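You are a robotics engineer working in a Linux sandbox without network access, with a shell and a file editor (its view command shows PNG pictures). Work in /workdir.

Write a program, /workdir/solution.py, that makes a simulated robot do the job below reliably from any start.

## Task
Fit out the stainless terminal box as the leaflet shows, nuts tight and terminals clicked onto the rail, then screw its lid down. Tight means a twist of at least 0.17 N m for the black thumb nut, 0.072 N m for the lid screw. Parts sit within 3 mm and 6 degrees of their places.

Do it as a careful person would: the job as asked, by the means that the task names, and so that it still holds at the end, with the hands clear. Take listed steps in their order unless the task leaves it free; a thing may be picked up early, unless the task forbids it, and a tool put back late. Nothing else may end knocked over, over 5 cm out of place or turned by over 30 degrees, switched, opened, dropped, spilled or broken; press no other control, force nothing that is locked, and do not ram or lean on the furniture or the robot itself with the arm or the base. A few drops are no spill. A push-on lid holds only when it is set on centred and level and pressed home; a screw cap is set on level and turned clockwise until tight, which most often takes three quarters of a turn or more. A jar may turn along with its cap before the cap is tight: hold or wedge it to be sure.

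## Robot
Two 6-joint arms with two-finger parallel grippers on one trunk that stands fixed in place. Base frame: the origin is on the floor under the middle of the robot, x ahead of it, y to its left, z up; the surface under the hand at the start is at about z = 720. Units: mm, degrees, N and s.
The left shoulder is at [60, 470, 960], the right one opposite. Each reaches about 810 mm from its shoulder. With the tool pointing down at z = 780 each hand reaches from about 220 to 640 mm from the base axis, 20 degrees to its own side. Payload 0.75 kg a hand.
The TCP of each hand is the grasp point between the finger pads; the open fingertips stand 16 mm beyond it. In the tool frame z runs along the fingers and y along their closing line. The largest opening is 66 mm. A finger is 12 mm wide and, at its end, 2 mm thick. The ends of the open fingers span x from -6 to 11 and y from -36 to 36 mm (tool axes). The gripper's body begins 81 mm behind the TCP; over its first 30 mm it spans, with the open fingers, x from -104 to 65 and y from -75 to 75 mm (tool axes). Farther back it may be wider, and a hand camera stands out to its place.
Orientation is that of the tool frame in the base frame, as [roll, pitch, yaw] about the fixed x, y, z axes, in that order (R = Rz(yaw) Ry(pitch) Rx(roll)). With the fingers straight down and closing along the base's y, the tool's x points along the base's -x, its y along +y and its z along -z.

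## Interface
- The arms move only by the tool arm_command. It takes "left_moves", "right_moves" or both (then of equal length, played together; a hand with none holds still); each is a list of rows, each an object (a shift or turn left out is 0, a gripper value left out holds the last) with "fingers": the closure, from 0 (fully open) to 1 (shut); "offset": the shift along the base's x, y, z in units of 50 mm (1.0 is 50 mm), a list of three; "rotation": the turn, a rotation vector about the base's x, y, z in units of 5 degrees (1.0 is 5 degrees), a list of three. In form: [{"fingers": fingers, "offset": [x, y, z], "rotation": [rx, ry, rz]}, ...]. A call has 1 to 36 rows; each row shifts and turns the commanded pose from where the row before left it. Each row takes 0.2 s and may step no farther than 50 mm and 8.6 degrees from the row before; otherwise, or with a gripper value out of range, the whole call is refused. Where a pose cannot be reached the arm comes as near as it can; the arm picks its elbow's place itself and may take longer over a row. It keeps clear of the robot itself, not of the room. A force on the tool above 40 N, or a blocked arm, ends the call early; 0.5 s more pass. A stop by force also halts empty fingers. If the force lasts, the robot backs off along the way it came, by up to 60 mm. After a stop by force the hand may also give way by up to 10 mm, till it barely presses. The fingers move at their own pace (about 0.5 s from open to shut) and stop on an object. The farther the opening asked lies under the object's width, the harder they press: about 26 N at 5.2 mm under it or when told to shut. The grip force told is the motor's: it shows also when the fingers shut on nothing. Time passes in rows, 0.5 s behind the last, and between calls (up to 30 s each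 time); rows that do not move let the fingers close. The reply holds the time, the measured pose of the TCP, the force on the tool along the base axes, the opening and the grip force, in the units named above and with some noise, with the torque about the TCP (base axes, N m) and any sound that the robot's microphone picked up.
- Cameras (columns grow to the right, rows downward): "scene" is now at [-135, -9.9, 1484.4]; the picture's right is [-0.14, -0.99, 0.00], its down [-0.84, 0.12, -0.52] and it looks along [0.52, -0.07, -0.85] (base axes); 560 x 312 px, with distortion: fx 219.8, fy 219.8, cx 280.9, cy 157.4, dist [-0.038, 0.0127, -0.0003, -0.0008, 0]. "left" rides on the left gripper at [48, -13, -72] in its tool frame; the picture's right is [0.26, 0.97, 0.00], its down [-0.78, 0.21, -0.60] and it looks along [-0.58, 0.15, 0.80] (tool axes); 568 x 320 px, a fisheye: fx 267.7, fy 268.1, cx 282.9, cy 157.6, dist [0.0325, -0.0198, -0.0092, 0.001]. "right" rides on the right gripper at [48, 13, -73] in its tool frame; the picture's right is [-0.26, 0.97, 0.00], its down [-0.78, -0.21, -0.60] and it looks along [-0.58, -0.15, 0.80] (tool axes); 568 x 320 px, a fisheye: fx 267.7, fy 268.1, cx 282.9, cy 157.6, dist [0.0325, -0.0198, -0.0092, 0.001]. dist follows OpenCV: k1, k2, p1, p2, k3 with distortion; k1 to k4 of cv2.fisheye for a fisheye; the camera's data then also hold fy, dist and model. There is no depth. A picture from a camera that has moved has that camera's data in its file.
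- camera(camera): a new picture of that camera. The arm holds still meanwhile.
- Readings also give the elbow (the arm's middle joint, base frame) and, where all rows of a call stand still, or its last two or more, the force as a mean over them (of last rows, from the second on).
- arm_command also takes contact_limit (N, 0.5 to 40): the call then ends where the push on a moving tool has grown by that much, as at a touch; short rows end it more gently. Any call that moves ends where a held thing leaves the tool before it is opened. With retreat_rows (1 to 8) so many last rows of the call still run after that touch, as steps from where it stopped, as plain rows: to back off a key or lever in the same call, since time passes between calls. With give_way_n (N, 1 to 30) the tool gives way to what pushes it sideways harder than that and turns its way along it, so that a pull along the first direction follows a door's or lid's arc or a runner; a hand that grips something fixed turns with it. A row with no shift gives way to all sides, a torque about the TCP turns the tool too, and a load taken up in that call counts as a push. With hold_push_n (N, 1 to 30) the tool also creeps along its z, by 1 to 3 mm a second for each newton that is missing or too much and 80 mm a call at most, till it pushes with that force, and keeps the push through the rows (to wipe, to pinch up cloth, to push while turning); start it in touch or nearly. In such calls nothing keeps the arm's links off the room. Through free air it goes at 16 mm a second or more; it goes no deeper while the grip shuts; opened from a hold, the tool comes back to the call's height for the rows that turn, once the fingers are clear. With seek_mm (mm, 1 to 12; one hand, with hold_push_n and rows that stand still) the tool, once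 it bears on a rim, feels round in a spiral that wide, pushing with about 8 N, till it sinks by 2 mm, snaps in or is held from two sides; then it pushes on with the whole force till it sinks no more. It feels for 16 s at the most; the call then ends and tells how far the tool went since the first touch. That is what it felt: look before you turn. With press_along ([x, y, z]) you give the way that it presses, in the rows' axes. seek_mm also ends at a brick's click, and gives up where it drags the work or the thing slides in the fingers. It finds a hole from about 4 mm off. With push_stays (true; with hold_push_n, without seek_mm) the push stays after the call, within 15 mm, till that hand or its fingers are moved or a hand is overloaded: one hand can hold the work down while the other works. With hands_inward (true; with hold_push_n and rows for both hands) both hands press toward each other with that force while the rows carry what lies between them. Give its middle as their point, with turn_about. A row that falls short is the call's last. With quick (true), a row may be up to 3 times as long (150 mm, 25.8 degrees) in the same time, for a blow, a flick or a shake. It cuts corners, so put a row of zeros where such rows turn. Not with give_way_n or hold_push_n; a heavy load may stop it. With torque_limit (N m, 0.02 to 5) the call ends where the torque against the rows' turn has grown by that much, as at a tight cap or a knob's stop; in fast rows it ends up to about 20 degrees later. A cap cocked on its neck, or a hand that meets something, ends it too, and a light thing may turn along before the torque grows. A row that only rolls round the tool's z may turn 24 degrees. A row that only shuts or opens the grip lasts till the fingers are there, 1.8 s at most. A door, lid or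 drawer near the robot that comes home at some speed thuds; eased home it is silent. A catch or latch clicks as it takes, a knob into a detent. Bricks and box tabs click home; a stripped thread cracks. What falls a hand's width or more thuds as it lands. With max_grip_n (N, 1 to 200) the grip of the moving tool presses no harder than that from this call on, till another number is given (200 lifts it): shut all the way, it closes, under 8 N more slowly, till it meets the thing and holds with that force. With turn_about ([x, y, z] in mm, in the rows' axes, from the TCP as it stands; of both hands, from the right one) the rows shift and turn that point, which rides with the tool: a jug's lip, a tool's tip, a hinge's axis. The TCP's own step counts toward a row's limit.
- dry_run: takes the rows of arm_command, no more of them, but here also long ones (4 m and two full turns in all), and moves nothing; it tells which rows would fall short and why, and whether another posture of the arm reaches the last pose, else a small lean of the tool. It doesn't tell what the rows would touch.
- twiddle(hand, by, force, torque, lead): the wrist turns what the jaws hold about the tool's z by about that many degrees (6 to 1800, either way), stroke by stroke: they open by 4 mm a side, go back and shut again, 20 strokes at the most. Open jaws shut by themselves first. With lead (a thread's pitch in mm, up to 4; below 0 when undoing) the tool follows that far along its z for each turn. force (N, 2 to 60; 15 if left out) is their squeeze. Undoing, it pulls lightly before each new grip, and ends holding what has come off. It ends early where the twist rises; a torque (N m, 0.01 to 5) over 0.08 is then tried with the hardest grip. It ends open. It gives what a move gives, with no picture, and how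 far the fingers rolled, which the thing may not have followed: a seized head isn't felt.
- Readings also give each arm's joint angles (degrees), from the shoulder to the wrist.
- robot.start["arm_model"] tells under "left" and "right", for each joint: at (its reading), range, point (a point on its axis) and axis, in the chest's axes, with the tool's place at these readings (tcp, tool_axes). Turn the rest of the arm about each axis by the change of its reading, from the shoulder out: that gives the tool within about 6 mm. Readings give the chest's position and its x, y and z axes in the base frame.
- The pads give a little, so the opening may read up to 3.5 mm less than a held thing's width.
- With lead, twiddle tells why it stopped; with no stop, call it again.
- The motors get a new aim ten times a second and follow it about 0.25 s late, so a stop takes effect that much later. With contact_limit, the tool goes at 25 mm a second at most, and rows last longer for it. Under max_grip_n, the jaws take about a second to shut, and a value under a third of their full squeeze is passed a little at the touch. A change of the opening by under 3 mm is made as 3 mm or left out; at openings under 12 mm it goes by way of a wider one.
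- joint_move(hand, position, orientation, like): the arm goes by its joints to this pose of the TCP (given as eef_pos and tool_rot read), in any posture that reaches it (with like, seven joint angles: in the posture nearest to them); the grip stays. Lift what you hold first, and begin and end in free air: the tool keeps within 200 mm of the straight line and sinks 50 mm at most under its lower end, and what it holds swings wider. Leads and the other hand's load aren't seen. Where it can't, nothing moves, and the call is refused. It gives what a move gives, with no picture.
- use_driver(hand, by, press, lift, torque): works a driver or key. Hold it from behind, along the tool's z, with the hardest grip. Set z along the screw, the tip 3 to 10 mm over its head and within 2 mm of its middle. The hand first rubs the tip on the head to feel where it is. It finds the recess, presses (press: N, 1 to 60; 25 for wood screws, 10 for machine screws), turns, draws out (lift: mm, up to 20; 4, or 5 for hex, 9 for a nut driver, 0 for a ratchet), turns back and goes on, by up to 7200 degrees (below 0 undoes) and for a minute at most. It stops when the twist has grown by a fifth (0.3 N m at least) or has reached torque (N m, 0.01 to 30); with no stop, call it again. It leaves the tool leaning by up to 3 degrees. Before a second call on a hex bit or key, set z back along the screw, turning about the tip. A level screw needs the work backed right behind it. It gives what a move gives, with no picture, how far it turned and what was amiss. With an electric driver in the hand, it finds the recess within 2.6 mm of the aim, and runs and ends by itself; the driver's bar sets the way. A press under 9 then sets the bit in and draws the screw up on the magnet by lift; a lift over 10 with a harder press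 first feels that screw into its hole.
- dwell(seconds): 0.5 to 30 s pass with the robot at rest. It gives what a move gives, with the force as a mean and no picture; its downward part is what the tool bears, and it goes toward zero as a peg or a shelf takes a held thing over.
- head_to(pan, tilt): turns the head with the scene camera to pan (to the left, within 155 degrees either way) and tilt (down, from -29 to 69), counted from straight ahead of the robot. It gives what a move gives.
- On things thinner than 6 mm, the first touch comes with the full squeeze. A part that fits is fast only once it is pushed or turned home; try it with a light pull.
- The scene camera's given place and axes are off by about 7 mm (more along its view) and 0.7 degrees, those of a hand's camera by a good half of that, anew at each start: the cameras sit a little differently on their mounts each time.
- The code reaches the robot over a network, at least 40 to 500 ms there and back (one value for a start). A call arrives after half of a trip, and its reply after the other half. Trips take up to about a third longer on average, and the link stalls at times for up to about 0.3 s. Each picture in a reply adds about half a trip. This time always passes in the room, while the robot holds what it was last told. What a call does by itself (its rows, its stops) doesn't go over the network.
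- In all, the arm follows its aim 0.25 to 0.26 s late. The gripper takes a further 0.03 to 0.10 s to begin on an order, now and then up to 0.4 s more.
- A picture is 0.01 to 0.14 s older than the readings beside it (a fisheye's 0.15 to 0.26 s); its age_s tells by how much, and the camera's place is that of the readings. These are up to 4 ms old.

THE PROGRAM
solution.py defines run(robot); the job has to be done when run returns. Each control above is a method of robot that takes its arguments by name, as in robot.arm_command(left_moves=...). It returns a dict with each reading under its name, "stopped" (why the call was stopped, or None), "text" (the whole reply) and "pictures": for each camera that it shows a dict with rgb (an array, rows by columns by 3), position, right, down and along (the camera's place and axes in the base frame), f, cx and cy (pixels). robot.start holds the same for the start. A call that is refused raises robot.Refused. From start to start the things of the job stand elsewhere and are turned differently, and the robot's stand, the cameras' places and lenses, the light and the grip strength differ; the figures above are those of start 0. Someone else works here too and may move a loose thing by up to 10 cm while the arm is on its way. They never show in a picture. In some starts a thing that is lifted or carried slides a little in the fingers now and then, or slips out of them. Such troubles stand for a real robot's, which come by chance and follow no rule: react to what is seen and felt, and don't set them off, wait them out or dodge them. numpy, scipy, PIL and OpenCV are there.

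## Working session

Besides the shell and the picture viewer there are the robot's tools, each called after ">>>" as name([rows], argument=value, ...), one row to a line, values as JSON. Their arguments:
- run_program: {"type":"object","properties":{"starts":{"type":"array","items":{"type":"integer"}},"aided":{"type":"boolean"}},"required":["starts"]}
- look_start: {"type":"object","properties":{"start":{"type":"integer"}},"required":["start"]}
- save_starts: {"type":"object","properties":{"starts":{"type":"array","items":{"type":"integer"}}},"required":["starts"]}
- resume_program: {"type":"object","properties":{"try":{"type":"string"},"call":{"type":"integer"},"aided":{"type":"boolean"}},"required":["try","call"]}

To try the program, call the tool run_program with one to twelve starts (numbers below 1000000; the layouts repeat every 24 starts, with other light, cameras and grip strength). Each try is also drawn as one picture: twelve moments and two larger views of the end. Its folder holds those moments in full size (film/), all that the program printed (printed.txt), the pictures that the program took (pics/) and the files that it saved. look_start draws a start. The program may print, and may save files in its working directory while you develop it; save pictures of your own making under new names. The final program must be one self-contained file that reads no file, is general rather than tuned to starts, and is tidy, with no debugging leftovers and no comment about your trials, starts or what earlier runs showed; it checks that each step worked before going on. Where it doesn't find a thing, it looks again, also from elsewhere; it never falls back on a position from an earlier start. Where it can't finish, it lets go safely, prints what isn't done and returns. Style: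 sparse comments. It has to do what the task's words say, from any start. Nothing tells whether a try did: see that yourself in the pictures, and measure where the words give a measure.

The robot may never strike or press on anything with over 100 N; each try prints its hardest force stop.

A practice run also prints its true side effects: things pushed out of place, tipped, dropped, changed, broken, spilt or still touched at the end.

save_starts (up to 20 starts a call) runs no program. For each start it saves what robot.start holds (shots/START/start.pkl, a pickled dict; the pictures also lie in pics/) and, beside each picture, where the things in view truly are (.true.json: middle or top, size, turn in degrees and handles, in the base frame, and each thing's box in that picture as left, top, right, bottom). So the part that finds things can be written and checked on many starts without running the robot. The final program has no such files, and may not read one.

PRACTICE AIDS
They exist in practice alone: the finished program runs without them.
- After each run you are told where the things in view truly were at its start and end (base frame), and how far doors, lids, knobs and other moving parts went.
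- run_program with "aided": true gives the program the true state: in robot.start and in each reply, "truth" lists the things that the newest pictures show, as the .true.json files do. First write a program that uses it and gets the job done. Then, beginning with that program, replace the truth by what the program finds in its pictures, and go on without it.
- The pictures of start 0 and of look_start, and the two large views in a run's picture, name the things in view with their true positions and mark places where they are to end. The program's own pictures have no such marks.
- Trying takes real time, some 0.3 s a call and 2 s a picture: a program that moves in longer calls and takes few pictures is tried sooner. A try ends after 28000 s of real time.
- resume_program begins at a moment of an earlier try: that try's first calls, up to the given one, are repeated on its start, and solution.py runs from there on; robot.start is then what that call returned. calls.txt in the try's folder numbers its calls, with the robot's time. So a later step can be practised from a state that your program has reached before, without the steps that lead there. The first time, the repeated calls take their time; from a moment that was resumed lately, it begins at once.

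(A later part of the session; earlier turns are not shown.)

```bash
cd /workdir && cat src/h_plan.py
```

```text
# ---------------------------------------------------------------- room for the hand

def lattice(x0, x1, y0, y1, z0, z1, step=22):
    """Points on the surface of a block."""
    lines = [np.linspace(a, b, int(np.ceil((b - a) / step)) + 1) for a, b in ((x0, x1), (y0, y1), (z0, z1))]
    P = np.stack(np.meshgrid(*lines), -1).reshape(-1, 3)
    return P[((P == (x0, y0, z0)) | (P == (x1, y1, z1))).any(1)]


def hand_points():
    """Points of the shut hand, how each moves as it opens, and its class: tip, finger or body."""
    (blade, _), (root, _) = finger_solids()
    rings = [(1 - f) * blade[:4] + f * blade[4:8] for f in (0, 0.1, 0.2, 0.32, 0.45, 0.6, 0.8, 1)]
    rings = [np.r_[r, (r[[0, 2]] + r[[1, 3]]) / 2] for r in rings]
    finger = np.concatenate(rings + [root[4:], (root[:4] + root[[4, 10, 11, 5]]) / 2])
    grade = (np.arange(len(finger)) >= 30).astype(int)
    body = np.concatenate([lattice(-28, 16, -75, 75, -98, -76), lattice(38, 66, -28, 28, -92, -62, 30),
                           lattice(-113, -65, -21, 21, -140, -95, 24), lattice(-62, 30, -30, 30, -190, -100, 46)])
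    return (np.r_[finger, finger * (1, -1, 1), body], np.repeat([0.5, -0.5, 0], [len(finger), len(finger), len(body)]),
            np.r_[grade, grade, np.full(len(body), 2)])


def bench_top(box, step, margin):
    """A grid of points on the bench, to which the box is bolted."""
    x, y = np.meshgrid(np.arange(BENCH[0] + margin, BENCH[1] - margin, step), np.arange(BENCH[2] + margin, BENCH[3] - margin, step))
    return apply(box, np.c_[x.ravel(), y.ravel(), 0 * x.ravel()])


def on_bench(box, P, margin):
    x, y, _ = np.moveaxis(apply(inv(box), P), -1, 0)
    return (x > BENCH[0] + margin) & (x < BENCH[1] - margin) & (y > BENCH[2] + margin) & (y < BENCH[3] - margin)


class Terrain:
    """Heights of all that stands on the bench, widened by several margins."""

    CORNER, SIZE, RADII = np.array([-60, -850]), np.array([1000, 1600]), (2, 5, 10, 18, 30, 55)
    POINTS, SLIDE, CLASS = hand_points()
    # for tips, fingers and body: which widening, and how far above it
    TIGHT, ROOMY, WIDE = ((0, 1, 2), (-1, 1, 5)), ((1, 2, 3), (-1, 4, 14)), ((3, 3, 4), (18, 18, 22))

    def __init__(self, things, box):
        self.box = box.pose()
        shapes = [(apply(t.pose(), s.points), t.kind.margin) for t in things for s in t.model.solids]
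        self.maps = np.zeros((len(self.RADII), *self.SIZE), np.uint8)
        for P, margin in sorted(shapes + [(s.points, 0) for s in TRUNK.solids], key=lambda s: s[0][:, 2].max()):
            outline = cv2.convexHull((P[:, :2] - self.CORNER)[:, ::-1].round().astype(np.int32))
            top = int(np.clip(P[:, 2].max() - TABLE + 0.5, 0, 255))
            for heights, radius in zip(self.maps, self.RADII):
                cv2.fillConvexPoly(heights, outline, top)
                cv2.polylines(heights, [outline], True, top, 2 * (radius + margin))

    def above(self, P, level):
        cell = np.clip((P[..., :2] - self.CORNER + 0.5).astype(np.int32), 0, self.SIZE - 1)
        return P[..., 2] - TABLE - self.maps[level, cell[..., 0], cell[..., 1]]

    def free(self, arm, q, opening, *margins):
        """For each set of margins, which postures leave the hand and forearm that much room."""
        T = arm.poses(q).astype(np.float32)
        P = self.POINTS.astype(np.float32) @ np.swapaxes(T[:, :3, :3], 1, 2) + T[:, None, :3, 3]
        P += (np.reshape(opening, (-1, 1)) * self.SLIDE).astype(np.float32)[..., None] * T[:, None, :3, 1]
        joints = chain(q + arm.joints.offset)[2]
        forearm = apply(arm.base.pose(), np.linspace(joints[:, 2], joints[:, 3], 8, axis=1))
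        clear = ((self.above(forearm, 4) > 45) & (self.above(forearm, 5) > 18)).all(1)
        return [clear & (self.above(P, np.take(levels, self.CLASS)) > np.take(heights, self.CLASS)).all(1) for levels, heights in margins]

    def passable(self, arm, path, margins):
        path = np.asarray(path)
        if not np.isfinite(path).all() or not self.free(arm, path, max(arm.width, arm.opening), margins)[0].all():
            return False
        if arm.held is None or margins is self.TIGHT:
            return True
        T = arm.poses(path) @ arm.held.local
        P = np.r_[arm.held.model.corners, arm.held.model.P[::4]]
        return (self.above(P @ np.swapaxes(T[:, :3, :3], 1, 2) + T[:, None, :3, 3], margins[0][1]) > margins[1][1] + 2).all()

    def rate(self, arm, tools, opening, lean_cost=0.7, roll=0.2):
        """How awkward each tool pose is for the arm; inf where it cannot be taken."""
        shape, tools = tools.shape[:-2], tools.reshape(-1, 4, 4)
        cost = np.full(len(tools), np.inf)
        k = np.flatnonzero((np.abs(tools[:, 2, 1]) < roll) & (tools[:, 2, 2] < -0.5))
        q = arm.solve(tools[k])
        ok = within_range(q)
        k, q = k[ok], q[ok]
        tight, roomy = self.free(arm, q, np.broadcast_to(opening, shape).ravel()[k], self.TIGHT, self.ROOMY)
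        lean = np.degrees(np.arccos(np.minimum(-tools[k, 2, 2], 1))) / 30
        cost[k] = np.where(tight, 3.0 * ~roomy + strain(q) + lean_cost * lean ** 2 * np.where(tools[k, 2, 0] < 0, 1.6, 1), np.inf)
        return cost.reshape(shape)

    def spots(self, kind, count=9, apart=65):
        """Free places on the table, spread out, where a part may be set down."""
        room = ndimage.distance_transform_edt(self.maps[0, ::5, ::5] == 0) * 5
        least = np.sort(np.ptp(kind.model.corners, axis=0))[1] / 2 + 14
        P = bench_top(self.box, 10, 50)[:, :2].astype(int)
        P = P[(P[:, 0] > 230) & (P[:, 0] < 620)]
        room = room[tuple(((P - self.CORNER) // 5).T)]
        worth = np.where(room > least, np.minimum(room - least, 50) - 0.12 * np.abs(P[:, 1]) - 0.1 * np.abs(P[:, 0] - 300), -np.inf)
        found = []
        while len(found) < count and np.isfinite(worth.max()):
            found.append(P[worth.argmax()])
            worth[np.linalg.norm(P - found[-1], axis=1) < apart] = -np.inf
        return found

    def vacant(self, kind, poses, level):
        """Which poses put a part on the bench and clear of all else."""
        P = np.r_[kind.model.corners, kind.model.P[::3]] @ np.swapaxes(poses[:, :3, :3], 1, 2) + poses[:, None, :3, 3]
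        return ((self.above(P * (1, 1, 0), level) == -TABLE) & on_bench(self.box, P, -15)).all(1)

    def stages(self, kind, *spacing):
        """Poses in which the part could wait on the table."""
        poses = np.array([shift(x, y, TABLE) @ spin(z=yaw) @ rest for x, y in self.spots(kind, *spacing)
                          for rest in kind.rests[:2 if kind is TERMINAL else 1]
                          for yaw in range(0, 360, 15 if kind.mass > 0.05 else 30)]).reshape(-1, 4, 4)
        return poses[self.vacant(kind, poses, 2)]


def strain(q):
    """Grows as a posture nears the joints' limits, a straight elbow or a straight wrist."""
    low, high = JOINT_LOW + (10, 10, 16, 25, 14, 25), JOINT_HIGH - (10, 8, 10, 25, 8, 25)
    return (np.maximum(low - q, 0) + np.maximum(q - high, 0)) @ (0.1, 0.2, 0.13, 0.08, 0.12, 0.08)


def downward(yaw, roll, lean):
    """Orientations of the tool, reckoned from straight down."""
    return Rotation.from_euler("ZXY", np.c_[yaw, roll, lean], degrees=True).as_matrix() @ turn((0, 180, 0))


def tools_at(places, R, point=TIP):
    """Tool poses with these orientations that put a point of the tool at these places."""
    T = np.tile(np.eye(4), (len(R), 1, 1))
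    T[:, :3, :3], T[:, :3, 3] = R, places - (R @ np.asarray(point)[..., None])[..., 0]
    return T


def eased(a, b, pace=1.0):
    """Joint path from a to b, one posture for each row."""
    T = forward(np.linspace(a, b, 5))
    length = sum(np.linalg.norm(gap(v, u).reshape(2, 3), axis=1) for u, v in zip(T, T[1:]))
    n = int((length / (40, 7)).max() / pace) + 2
    speed = np.minimum(np.minimum(np.arange(n), np.arange(n)[::-1]) * 0.6 + 0.4, 1)
    return a + np.outer(np.cumsum(speed) / speed.sum(), b - a)


def ladder(arm, q):
    """Postures that lift the hand from q, straight up as far as the arm's reach lets it."""
    rungs, T = [q], arm.poses(q)
    for height in (20, 45, 75, 110, 150, 200, 260):
        U = shift(z=height) @ T
        wrist = U[:3, 3] - HAND * U[:3, 2] - arm.base.pose()[:3, 3]
        U[:2, 3] -= unit(wrist[:2]) * max(0, np.hypot(*wrist[:2]) - np.sqrt(max(601 ** 2 - wrist[2] ** 2, 0)))
        r = arm.solve(U)
        rungs.append(r if within_range(r, 4) and np.abs(r - rungs[-1]).max() < 35 else rungs[-1] - (0, 5, 0, 0, 0, 0))
    return rungs + [np.r_[q[0], arm.home[1:5], q[5]]]


def route(terrain, arm, goal):
    """A joint path that rises, crosses over everything with room to spare and comes down."""
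    up, down = ends = [ladder(arm, q) for q in (arm.q, goal)]
    for margins in (Terrain.WIDE, Terrain.ROOMY):
        usable = []
        for rungs in ends:
            usable.append([])
            for i, q in enumerate(rungs):
                if i > 2 and not terrain.passable(arm, np.linspace(rungs[i - 1], q, 6)[1:], Terrain.TIGHT):
                    break
                if terrain.passable(arm, [q], margins):
                    usable[-1].append(i)
        for i, j in sorted(((i, j) for i in usable[0] for j in usable[1]), key=lambda p: p[0] ** 1.5 + p[1] ** 1.5):
            if terrain.passable(arm, np.r_[[up[i]], eased(up[i], down[j], 0.3)], margins):
                return climb(up[:i + 1]) + list(eased(up[i], down[j], 0.7 if arm.load > 0.1 else 1)) + climb(down[j::-1])
    raise Trouble("no free way for the arm")


def climb(rungs):
    return [q for a, b in zip(rungs, rungs[1:]) for q in np.linspace(a, b, 3)[1:]]


# ---------------------------------------------------------------- which hand takes a part, how, and where to

REGRASP = 5.0


class Move:
    """One carry: the arm, its grasp, the twin under which the part is taken, and where it goes."""

    def __init__(self, cost, arm, grasp, twin, place, final):
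        self.cost, self.arm, self.grasp, self.twin, self.place, self.final = cost, arm, grasp, twin, place, final


def rating(terrain, arms, poses, grasps, lean_cost=0.7, spare=11):
    """Cost of holding a part in each pose (rows) with each arm and grasp (columns)."""
    tools, opening = np.array([g.tool for g in grasps]), np.array([min(g.opening, g.width + spare) for g in grasps])
    extra = np.array([g.cost / 2 for g in grasps])
    return np.concatenate([terrain.rate(a, poses[:, None] @ tools, opening, lean_cost) + extra for a in arms], 1).astype(np.float32)


def plan(terrain, arms, thing, goals, spare):
    """The first of the cheapest series of carries that brings a part to one of the goal poses."""
    kind, grasps, here = thing.kind, thing.kind.grasps, thing.pose()
    starts, ends = rating(terrain, arms, here @ np.array(kind.twins), grasps), rating(terrain, arms, np.array(goals), grasps, 2.5, spare)
    ends[:, np.tile([not g.final for g in grasps], len(arms))] = np.inf
    total, stages = starts.min(0) + ends, None
    for enough, spacing in ((REGRASP, (9, 65)), (np.inf, (40, 25))):
        if total.min() < enough or not np.isfinite(starts.min()):
            break
        stages = terrain.stages(kind, *spacing)
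        held = rating(terrain, arms, stages, grasps)
        left = (held + ends.min(0)).min(1, initial=np.inf) + REGRASP
        for _ in range(2):
            left = np.minimum(left, (held + (held + left[:, None]).min(0, initial=np.inf)).min(1, initial=np.inf) + REGRASP)
        left += np.linalg.norm(stages[:, :2, 3] - here[:2, 3], axis=1) / 400
        total = np.r_[starts.min(0) + ends, starts.min(0) + held + left[:, None]]
    place, column = np.unravel_index(total.argmin(), total.shape)
    final = place < len(goals)
    return Move(total[place, column], arms[column // len(grasps)], grasps[column % len(grasps)], kind.twins[starts[:, column].argmin()],
                place if final else stages[place - len(goals)], final)


def graspable(terrain, arms, kind, T):
    return rating(terrain, arms, T @ np.array(kind.twins), kind.grasps).min()


def plan_skew(terrain, arms, thing, random, n=8000):
    """A pinch from any side, good enough to carry a small part into the open."""
    here, middle = thing.pose(), thing.middle()
    corners = apply(here, thing.model.corners) - middle
    height = np.ptp(corners[:, 2])
    yaw, roll, lean, aside, level = (random.uniform(-1, 1, (n, 5)) * (180, 30 * (height > 20), 55, 0.3, 0.15)).T
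    line = downward(yaw, 0 * roll, lean)[:, :, 1]
    width = 2 * np.abs(line @ corners.T).max(1)
    skew = np.degrees(np.arccos(np.minimum(np.abs(line @ np.hstack([(here @ t)[:3, :3] for t in thing.kind.twins])).max(1), 1)))
    tips = middle + np.outer(level * height, EZ) + np.cross(line, EZ) * thing.model.radius * aside[:, None]
    tools, approaches = (tools_at(tips, downward(yaw, r, lean)) for r in (0 * roll, roll))
    cost = np.where(width < 60, skew / 5 + np.abs(roll) / 8 + 8 * np.abs(aside) + 5 * level, np.inf)
    stages = np.array([shift(*p) @ spin(z=a) @ shift(*-middle[:2]) @ here for p in terrain.spots(thing.kind) for a in range(0, 360, 30)])
    best = Move(np.inf, *[None] * 5)
    for arm in arms if len(stages) else ():
        start = cost + terrain.rate(arm, approaches, np.minimum(width + 11, 65), roll=0.6)
        k = np.argsort(start)[:40]
        grasps = [Grasp(inv(here) @ tools[i], width[i], 0, False, inv(here) @ approaches[i]) for i in k]
        total = start[k] + rating(terrain, [arm], stages, grasps) + np.arange(len(stages))[:, None] // 12 / 3
        place, column = np.unravel_index(total.argmin(), total.shape)
        best = min(best, Move(total.min(), arm, grasps[column], np.eye(4), stages[place], False), key=lambda m: m.cost)
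    return best


def plan_drag(terrain, arms, thing, random, n=100000):
    """Cost, arm, tool pose and way with which the shut fingers, pressing on a part, slide it to a better place."""
    here, middle, kind = thing.pose(), thing.middle(), thing.kind
    ways = np.array([turn((0, 0, a)) @ EX * length for length in (35, 70, 110) for a in range(0, 360, 15)])
    ways = ways[[terrain.vacant(kind, np.array([pose(way * f) @ here for f in np.linspace(0.2, 1, 9)]), 0).all() for way in ways]]
    value = [min(20, graspable(terrain, arms, kind, pose(way) @ here)) + np.linalg.norm(way) / 60
             + min(np.linalg.norm(middle + way - a.shoulder) for a in arms) / 30
             - terrain.above((middle + way) * (1, 1, 0), 5) / 15 for way in ways]
    spot = middle + random.uniform(-1, 1, (n, 3)) * (1, 1, 0) * 0.6 * thing.model.radius
    sky = apply(inv(here), middle + 1e5 * EZ)
    tops = [1e5 * (1 - np.minimum(thing.model.entry(sky, apply(inv(here), spot + d) - sky), 2)) for d in 5 * np.r_[np.eye(2, 3), -np.eye(2, 3)]]
    flat = (np.ptp(tops, axis=0) < 1) & (tops[0] > -1e3)
    spot = (spot + np.outer(tops[0], EZ))[flat]
    R = downward(*(random.uniform(-1, 1, (len(spot), 3)) * (180, 40, 55)).T)
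    tools = tools_at(spot, R, TIP - 5 * np.outer(np.sign(R[:, 2, 0]), EX))
    best = (np.inf, None, None, None)
    for arm in arms:
        start = terrain.rate(arm, tools, 0, roll=1) + 4 * np.linalg.norm((spot - middle)[:, :2], axis=1) / thing.model.radius
        k = np.argsort(start)[:150]
        for i in np.argsort(value)[:20]:
            total = value[i] + start[k] + np.max([terrain.rate(arm, pose(ways[i] * f) @ tools[k], 0, roll=1) for f in (0.25, 0.5, 0.75, 1)], 0) / 2
            best = min(best, (total.min(), arm, tools[k[total.argmin()]], ways[i]), key=lambda b: b[0])
    return best


def free_stage(terrain, arm, thing):
    """The handiest place on the table for the part that the arm holds."""
    stages = terrain.stages(thing.kind)
    if not arm.grasp.square:
        stages = np.array([shift(*p, TABLE) @ spin(z=yaw) @ thing.kind.resting(thing.kind.nearest_rest(thing.pose())[:3, :3])
                           for p in terrain.spots(thing.kind) for yaw in range(0, 360, 30)]).reshape(-1, 4, 4)
    cost = rating(terrain, [arm], stages, [arm.grasp])[:, 0] + np.linalg.norm(stages[:, :2, 3] - thing.middle()[:2], axis=1) / 400
    if not np.isfinite(cost).any():
        raise Trouble(f"no room for the {thing}")
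    return stages[cost.argmin()]


def best_stroke(terrain, arms, T, grasps, opening):
    """Cost, arm, grasp and the first and last yaw of the best clockwise stroke about the upright axis of T."""
    frames, options = np.array([T @ spin(z=-3 * i) for i in range(120)]), []
    for arm in arms:
        for grasp in grasps:
            tools = frames @ grasp.tool
            cost, q = terrain.rate(arm, tools, opening), arm.solve(tools)
            cost[~(np.abs(q - np.roll(q, 1, 0)).max(1) < 11)] = np.inf
            for n in (60, 48, 40, 32, 24, 20, 16, 12, 10, 8, 6, 5, 4):
                mean = np.lib.stride_tricks.sliding_window_view(np.r_[cost, cost[:n]], n + 1).mean(1) / 2 + 50 / n + grasp.cost
                options.append((mean.min(), arm, grasp, -3 * mean.argmin(), -3 * (mean.argmin() + n)))
    return min(options, key=lambda o: o[0])
```

```bash
cd /workdir && cat src/i_hand.py
```

```text
# ---------------------------------------------------------------- looking round, taking and setting down

class Handler(Bench):
    """Moves the hands over the bench."""

    def __init__(self, robot):
        super().__init__(robot)
        self.random = np.random.default_rng(0)
        self.lenses = {a: View(robot.start["pictures"][a.side], a.camera, [(finger_model(66.0), a.tool)]) for a in self.arms}
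        self.open_area = {a: ~grow(view.blind, 9) & view.inside(view.grid, 16) for a, view in self.lenses.items()}

    def terrain(self, *but):
        return Terrain([t for t in self.known() if t not in but and all(t is not a.held for a in self.arms)], self.box)

    def go(self, arm, q, rest=2):
        """Takes an arm to a posture in free air, with the other one parked."""
        self.park(arm)
        arm.follow(route(self.terrain(), arm, q), rest, learn=True)
        if not arm.anchored:
            arm.anchor()

    def park(self, but=None):
        for arm in self.arms:
            if arm is not but and np.abs(arm.q - arm.home).max() > 8:
                arm.follow(route(self.terrain(), arm, arm.home), learn=True)

    def begin(self):
        """Parks the arms and finds the box, first with the head, then with each hand."""
        for arm in self.arms:
            arm.follow(list(eased(arm.q, arm.q - (0, 9, 0, 0, 0, 0))) + list(eased(arm.q - (0, 9, 0, 0, 0, 0), arm.home)), 1)
            arm.anchor()
        for pan, tilt, widen in ((0, 52, 1), (-10, 58, 1.3), (10, 46, 1.6), (0, 60, 2)):
            self.robot.head_to(pan=pan, tilt=tilt)
            self.overview(self.robot.camera(camera="scene")["pictures"]["scene"], widen)
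            if all(t.parent for t in self.fixtures):
                break
        else:
            raise Trouble("the box and its neighbours are not to be seen")
        for arm in self.arms[::-1]:
            self.calibrate(arm)

    def calibrate(self, arm):
        """Views the box from several sides, which tells how the arm's readings are off."""
        points, taken = apply(self.box.pose(), BOX.model.corners[:48:2]), []
        for _ in range(7):
            _, q, _ = self.vantage([arm], points, 430 if not taken else 380, taken, height=275 if not taken else 0, occlusion=False)
            self.go(arm, q)
            taken.append(q)
            if self.look(arm, [self.box], strict=True).get(self.box):
                arm.sightings += 1
            if arm.sightings == 3:
                return
        raise Trouble(f"the {arm.side} camera does not make out the box")

    def vantage(self, arms, points, reach, taken=(), height=0, occlusion=True):
        """An arm and posture from which the camera sees many of the points, and which ones."""
        terrain, n, options = self.terrain(), 2500, []
        for arm in arms:
            R = downward(*self.random.uniform((-180, -14, -30), (180, 14, 50), (n, 3)).T)
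            mark = arm.camera.local[:3, 3] + np.outer(self.random.uniform(0.6, 0.9, n) * reach, (-0.33, 0, 0.94))
            T = tools_at(points[self.random.integers(len(points), size=n)], R, mark)
            q = arm.solve(T)
            q = q[within_range(q) & (T[:, 2, 3] > TABLE + height)]
            q = q[strain(q) < 1.5]
            q = q[terrain.free(arm, q, 66, Terrain.WIDE)[0]][:400]
            eyes, lens = arm.poses(q) @ arm.camera.local, self.lenses[arm]
            Q = (points - eyes[:, None, :3, 3]) @ eyes[:, :3, :3]
            U = np.clip(lens.pixels(Q), 0, lens.size - 1).astype(int)
            far = np.linalg.norm(Q, axis=2)
            seen = self.open_area[arm][U[..., 1], U[..., 0]] & (far < reach) & (eyes[:, None, 2, 3] - points[:, 2] > 0.55 * far)
            worth = 1 / (1 + (np.abs(q - arm.q) * (2, 2, 2, 1, 1, 1)).max(1, initial=0) / 300)
            for old in taken:
                worth *= np.minimum(0.2 + np.abs(q - old).max(1, initial=0) / 70, 1)
            for i in np.argsort(-worth * seen.sum(1))[:10]:
                for t in (self.box, self.leaflet, self.stand) if occlusion else ():
                    I = inv(t.pose())
                    seen[i] &= t.model.entry(apply(I, eyes[i, :3, 3]), (points - eyes[i, :3, 3]) @ I[:3, :3].T) > 0.99
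                options.append((worth[i] * seen[i].sum(), arm, q[i], seen[i]))
        if not options:
            raise Trouble("no place to look from")
        return max(options, key=lambda o: o[0])[1:]

    def search(self, done, reach, near=None):
        """Looks over the bench, or round a place on it, until done() holds."""
        points = bench_top(self.box.pose(), 24, 8)
        points = points[(points[:, 0] > 180) & (self.terrain().above(points, 0) > -2)] + (0, 0, 3)
        weight = apply(inv(self.box.pose()), points)[:, 0] > -290
        points = points[weight if near is None else np.linalg.norm(points[:, :2] - near[:2], axis=1) < 140]
        for _ in range(30):
            if done() or len(points) < 3:
                break
            arm, q, seen = self.vantage(self.arms, points, reach)
            if seen.sum() < 3:
                break
            arm.opening = 66
            self.go(arm, q)
            self.look(arm, find=True)
            points = points[~seen]
        return done()

    def hover(self, terrain, arm, T, distance):
        """A posture short of a tool pose from which the way to it is straight and free."""
        for slant in (1, 0.5, 0):
            away = unit(EZ * (1 - slant) - slant * T[:3, 2])
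            path = arm.solve(np.array([pose(away * d) @ T for d in np.linspace(8, distance, 6)]))
            if within_range(path, 4).all() and terrain.passable(arm, path, Terrain.TIGHT):
                return path[-1]
        return ladder(arm, arm.solve(T))[2]

    def pick(self, thing, move):
        arm, grasp, terrain = move.arm, move.grasp, self.terrain(thing)
        thing.local = thing.local @ move.twin
        planned = thing.pose() @ grasp.approach
        arm.opening = grasp.opening
        q = self.hover(terrain, arm, planned, 50)
        arm.opening = 66 if terrain.free(arm, q[None], 66, Terrain.ROOMY)[0][0] else grasp.opening
        self.go(arm, q)
        if not self.look(arm, [thing], find=True).get(thing):
            raise Trouble(f"the {thing} is not where it was")
        T = thing.pose() @ grasp.approach
        if np.abs(gap(T, planned)).max() > 3 and not np.isfinite(self.terrain(thing).rate(arm, T, grasp.opening, roll=0.7)):
            raise Trouble(f"the {thing} needs another grasp")
        arm.jaws(grasp.opening)
        way = arm.pose()[:3, 3] - T[:3, 3]
        arm.line(pose(way * 0.35) @ T, learn=True)
        arm.settle(pose(way * 0.35) @ T, 1.5, 2.5, 2, tries=3)
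        if thing.kind is SCREW:
            self.straddle(arm, thing, grasp)
        else:
            arm.line(T, 8)
            arm.settle(T, 1.3, 1.3, 2, learn=False)
        before = inv(grasp.tool) @ grasp.approach @ thing.within(arm.tool)
        arm.jaws(0)
        if not grasp.width - (5 if grasp.square else 25) < arm.width < grasp.width + 3 or arm.width < 1:
            arm.jaws(min(66, grasp.opening + 4))
            arm.line(pose(way) @ T)
            thing.loosen(spread(4, 4, 0, 0, 0, 10))
            raise Trouble(f"the fingers missed the {thing}")
        self.take(arm, thing, grasp, before)
        arm.line(shift(z=12) @ arm.pose())

    def straddle(self, arm, screw, grasp):
        """Sets the fingertips on the table on both sides of a screw's head."""
        arm.line(shift(z=4) @ screw.pose() @ grasp.tool, 8)
        self.look(arm, [screw])
        T = screw.pose() @ grasp.tool
        arm.settle(shift(z=2) @ T, 0.7, 1.5, 2, learn=False)
        arm.follow([arm.toward(T, TIP, np.array([0.5, 0.5, 1, 2, 2, 2]))], 1, push=-0.7 * EZ)
        self.look(arm, [screw])

    def take(self, arm, thing, grasp, before):
        """The fingers have centred and squared the part along their closing line."""
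        thing.attach(arm.tool, spread(0.5, 10, 0.5, 10, 1.5, 10))
        thing.local = before
        if grasp.square:
            thing.pin(inv(grasp.tool), 1e3, 0.4, 1e3, 1.5, 1e3, 1.0)
        arm.held, arm.grasp, arm.load, arm.holding_width = thing, grasp, thing.kind.mass, arm.width
        thing.handled = True

    def gauge(self, arm):
        """Views a held screw against the bare mat, since it may have tilted in the fingers."""
        screw, terrain, n = arm.held, self.terrain(), 3000
        spots = bench_top(self.box.pose(), 15, 50)
        spots = spots[terrain.above(spots, 4) > -2]
        eye = arm.camera.local[:3, 3]
        mark = eye + np.outer(self.random.uniform(150, 240, n), unit(TIP - eye))
        q = arm.solve(tools_at(spots[self.random.integers(len(spots), size=n)], downward(*self.random.uniform((-180, -12, -5), (180, 12, 40), (n, 3)).T), mark))
        q = q[within_range(q)]
        q = q[terrain.free(arm, q, arm.width, Terrain.WIDE)[0]]
        if not len(q):
            raise Trouble(f"no place to view the {screw}")
        self.go(arm, q[(np.abs(q - arm.q).max(1) + 20 * strain(q)).argmin()])
        screw.loosen(spread(1.3, 0.1, 1.3, 1, 7, 1))
        if not self.look(arm, [screw]).get(screw):
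            raise Trouble(f"the {screw} lies badly in the fingers")


    def recheck(self, arm, *others):
        """Finds how the held part lies in the fingers now, since it may have slid."""
        thing = arm.held
        if arm.width < arm.holding_width - 3 and arm.width < 0.5 * arm.grasp.width:
            raise Trouble(f"the {thing} has left the fingers")
        for slide, twist in [(0.4, 1)] if thing.kind is SCREW else [(1.0, 2.5), (4, 10)]:
            thing.loosen(spread(slide, 0.1, slide, twist / 3, twist, twist / 6))
            if self.look(arm, [*others, thing]).get(thing):
                return True
        return False

    def let_go(self, arm, parent, opening):
        thing = arm.held
        thing.attach(parent, spread(0, 0))
        arm.held, arm.load = None, 0.0
        arm.jaws(opening)

    def back_off(self, arm, thing, distance=50):
        arm.line(arm.poses(self.hover(self.terrain(thing), arm, arm.pose(), distance)), rest=1)

    def set_down(self, arm, place):
        """Leaves the held part on the table."""
        thing, terrain = arm.held, self.terrain()

        def tool():
            for local in (thing.local, inv(arm.grasp.tool)):
                T = place @ inv(local)
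                T[2, 3] += TABLE - apply(T @ thing.local, thing.model.corners)[:, 2].min()
                if np.isfinite(terrain.rate(arm, shift(z=1) @ T, arm.grasp.opening)):
                    break
            return T

        self.go(arm, arm.solve(shift(z=30) @ tool()))
        self.recheck(arm)
        T = tool()
        arm.line(shift(z=5) @ T)
        arm.settle(shift(z=5) @ T, 3, 3, 2, tries=2, learn=False)
        for _ in range(3):
            arm.line(shift(z=-2) @ T)
            if arm.pose()[2, 3] < T[2, 3] + 1:
                break
        self.let_go(arm, self.world, arm.grasp.opening)
        thing.loosen(spread(2, 2, 20, 30, 30, 4 if arm.grasp.square else 15))
        thing.pin(thing.kind.nearest_rest(thing.local), 1e3, 1e3, 0.15, 0.2, 0.2, 1e3)
        self.back_off(arm, thing)

    def locate(self, choices):
        """Makes sure that the place of one of these parts is known."""
        def found():
            return any(t.parent is not None for t in choices)

        for near, reach in [(t.last_seen, 330) for t in choices if t.last_seen is not None][:2] + [(None, 380), (None, 280)]:
            if self.search(found, reach, near):
                return
        raise Trouble(f"no {choices[0]} is to be seen")

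    def fetch(self, choices, goals, spare=11):
        """Gets one of some like parts into a hand that can bring it to a goal pose."""
        for _ in range(9):
            self.locate(choices)
            moves = [(plan(self.terrain(t), self.arms, t, goals(), spare), t) for t in choices if t.parent is not None]
            move, thing = min(moves, key=lambda m: m[0].cost - 50 * m[1].handled)
            if not np.isfinite(move.cost):
                self.free_up(thing, goals(), spare)
                continue
            self.pick(thing, move)
            if move.final:
                return move
            self.set_down(move.arm, move.place)
        raise Trouble(f"no good grasp on the {thing}")

    def free_up(self, thing, goals, spare):
        """Moves a part that cannot be taken to its goal as it lies, or one that is in its way."""
        terrain = self.terrain(thing)
        if self.make_room(thing, goals, spare):
            return
        if np.isfinite(graspable(terrain, self.arms, thing.kind, thing.pose())):
            raise Trouble(f"the {thing} cannot be brought to its place")
        move = plan_skew(terrain, self.arms, thing, self.random) if thing.kind in (TERMINAL, NUT, ENTRY) else None
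        if move and np.isfinite(move.cost):
            self.pick(thing, move)
            self.set_down(move.arm, move.place)
        else:
            self.drag(thing)

    def make_room(self, thing, goals, spare):
        others = [t for t in self.parts if t.parent is self.world and t is not thing and t.kind is not SCREW]
        for other in sorted(others, key=lambda t: np.linalg.norm(t.middle() - thing.middle()))[:5]:
            move = plan(self.terrain(thing, other), self.arms, thing, goals, spare)
            if np.isfinite(move.cost):
                terrain = self.terrain(other)
                stages = terrain.stages(other.kind, 30, 40)
                for T in [thing.pose()] + [move.place] * (not move.final):
                    stages = stages[np.linalg.norm(stages[:, :3, 3] - T[:3, 3], axis=1) > (thing.model.radius + other.model.radius) / 2 + 70]
                away = plan(terrain, self.arms, other, stages, 11) if len(stages) else None
                if away and np.isfinite(away.cost):
                    self.pick(other, away)
                    self.set_down(away.arm, stages[away.place] if away.final else away.place)
                    return True
        return False

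    def drag(self, thing):
        terrain, middle = self.terrain(thing), thing.middle()
        cost, arm, T, way = plan_drag(terrain, self.arms, thing, self.random)
        if not np.isfinite(cost):
            raise Trouble(f"the {thing} is out of reach")
        arm.jaws(0)
        self.go(arm, self.hover(terrain, arm, T, 35))
        self.look(arm, [thing])
        if thing.parent is None or np.linalg.norm(thing.middle() - middle) > 12:
            raise Trouble(f"the {thing} is not where it was")
        T = pose(thing.middle() - middle) @ T
        arm.line(shift(z=4) @ T, learn=True)
        arm.settle(shift(z=4) @ T, 2, 2, 3, tries=2, learn=False)
        path = arm.solve(np.array([pose(way * f) @ T for f in np.r_[0, 0, 0, np.linspace(0, 1, 14)]]))
        arm.follow(path, 2, push=-4 * EZ + np.outer(np.arange(len(path)) > 3, 2 * unit(way)))
        arm.follow([arm.q], 1)
        thing.local = pose(way) @ thing.local
        self.back_off(arm, thing)
        thing.forget()

    def lift_clear(self, arm):
        arm.follow(climb(ladder(arm, arm.q)[:3]), 1)
        arm.anchor()

    def recover(self):
        """After trouble: brings the hands into free air and empties them."""
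        for arm in self.arms:
            thing = arm.held
            if thing is None and arm.width < 60 and arm.opening < 3:
                arm.jaws(min(66, arm.width + 8))
            if not self.terrain().passable(arm, [arm.q], Terrain.WIDE) or not arm.anchored:
                self.lift_clear(arm)
            if thing is None:
                continue
            arm.jaws(0)
            if arm.width < max(0.5 * arm.grasp.width, arm.holding_width - 8):
                thing.forget()
                arm.held, arm.load = None, 0.0
                arm.jaws(66)
            else:
                self.set_down(arm, free_stage(self.terrain(), arm, thing))
```

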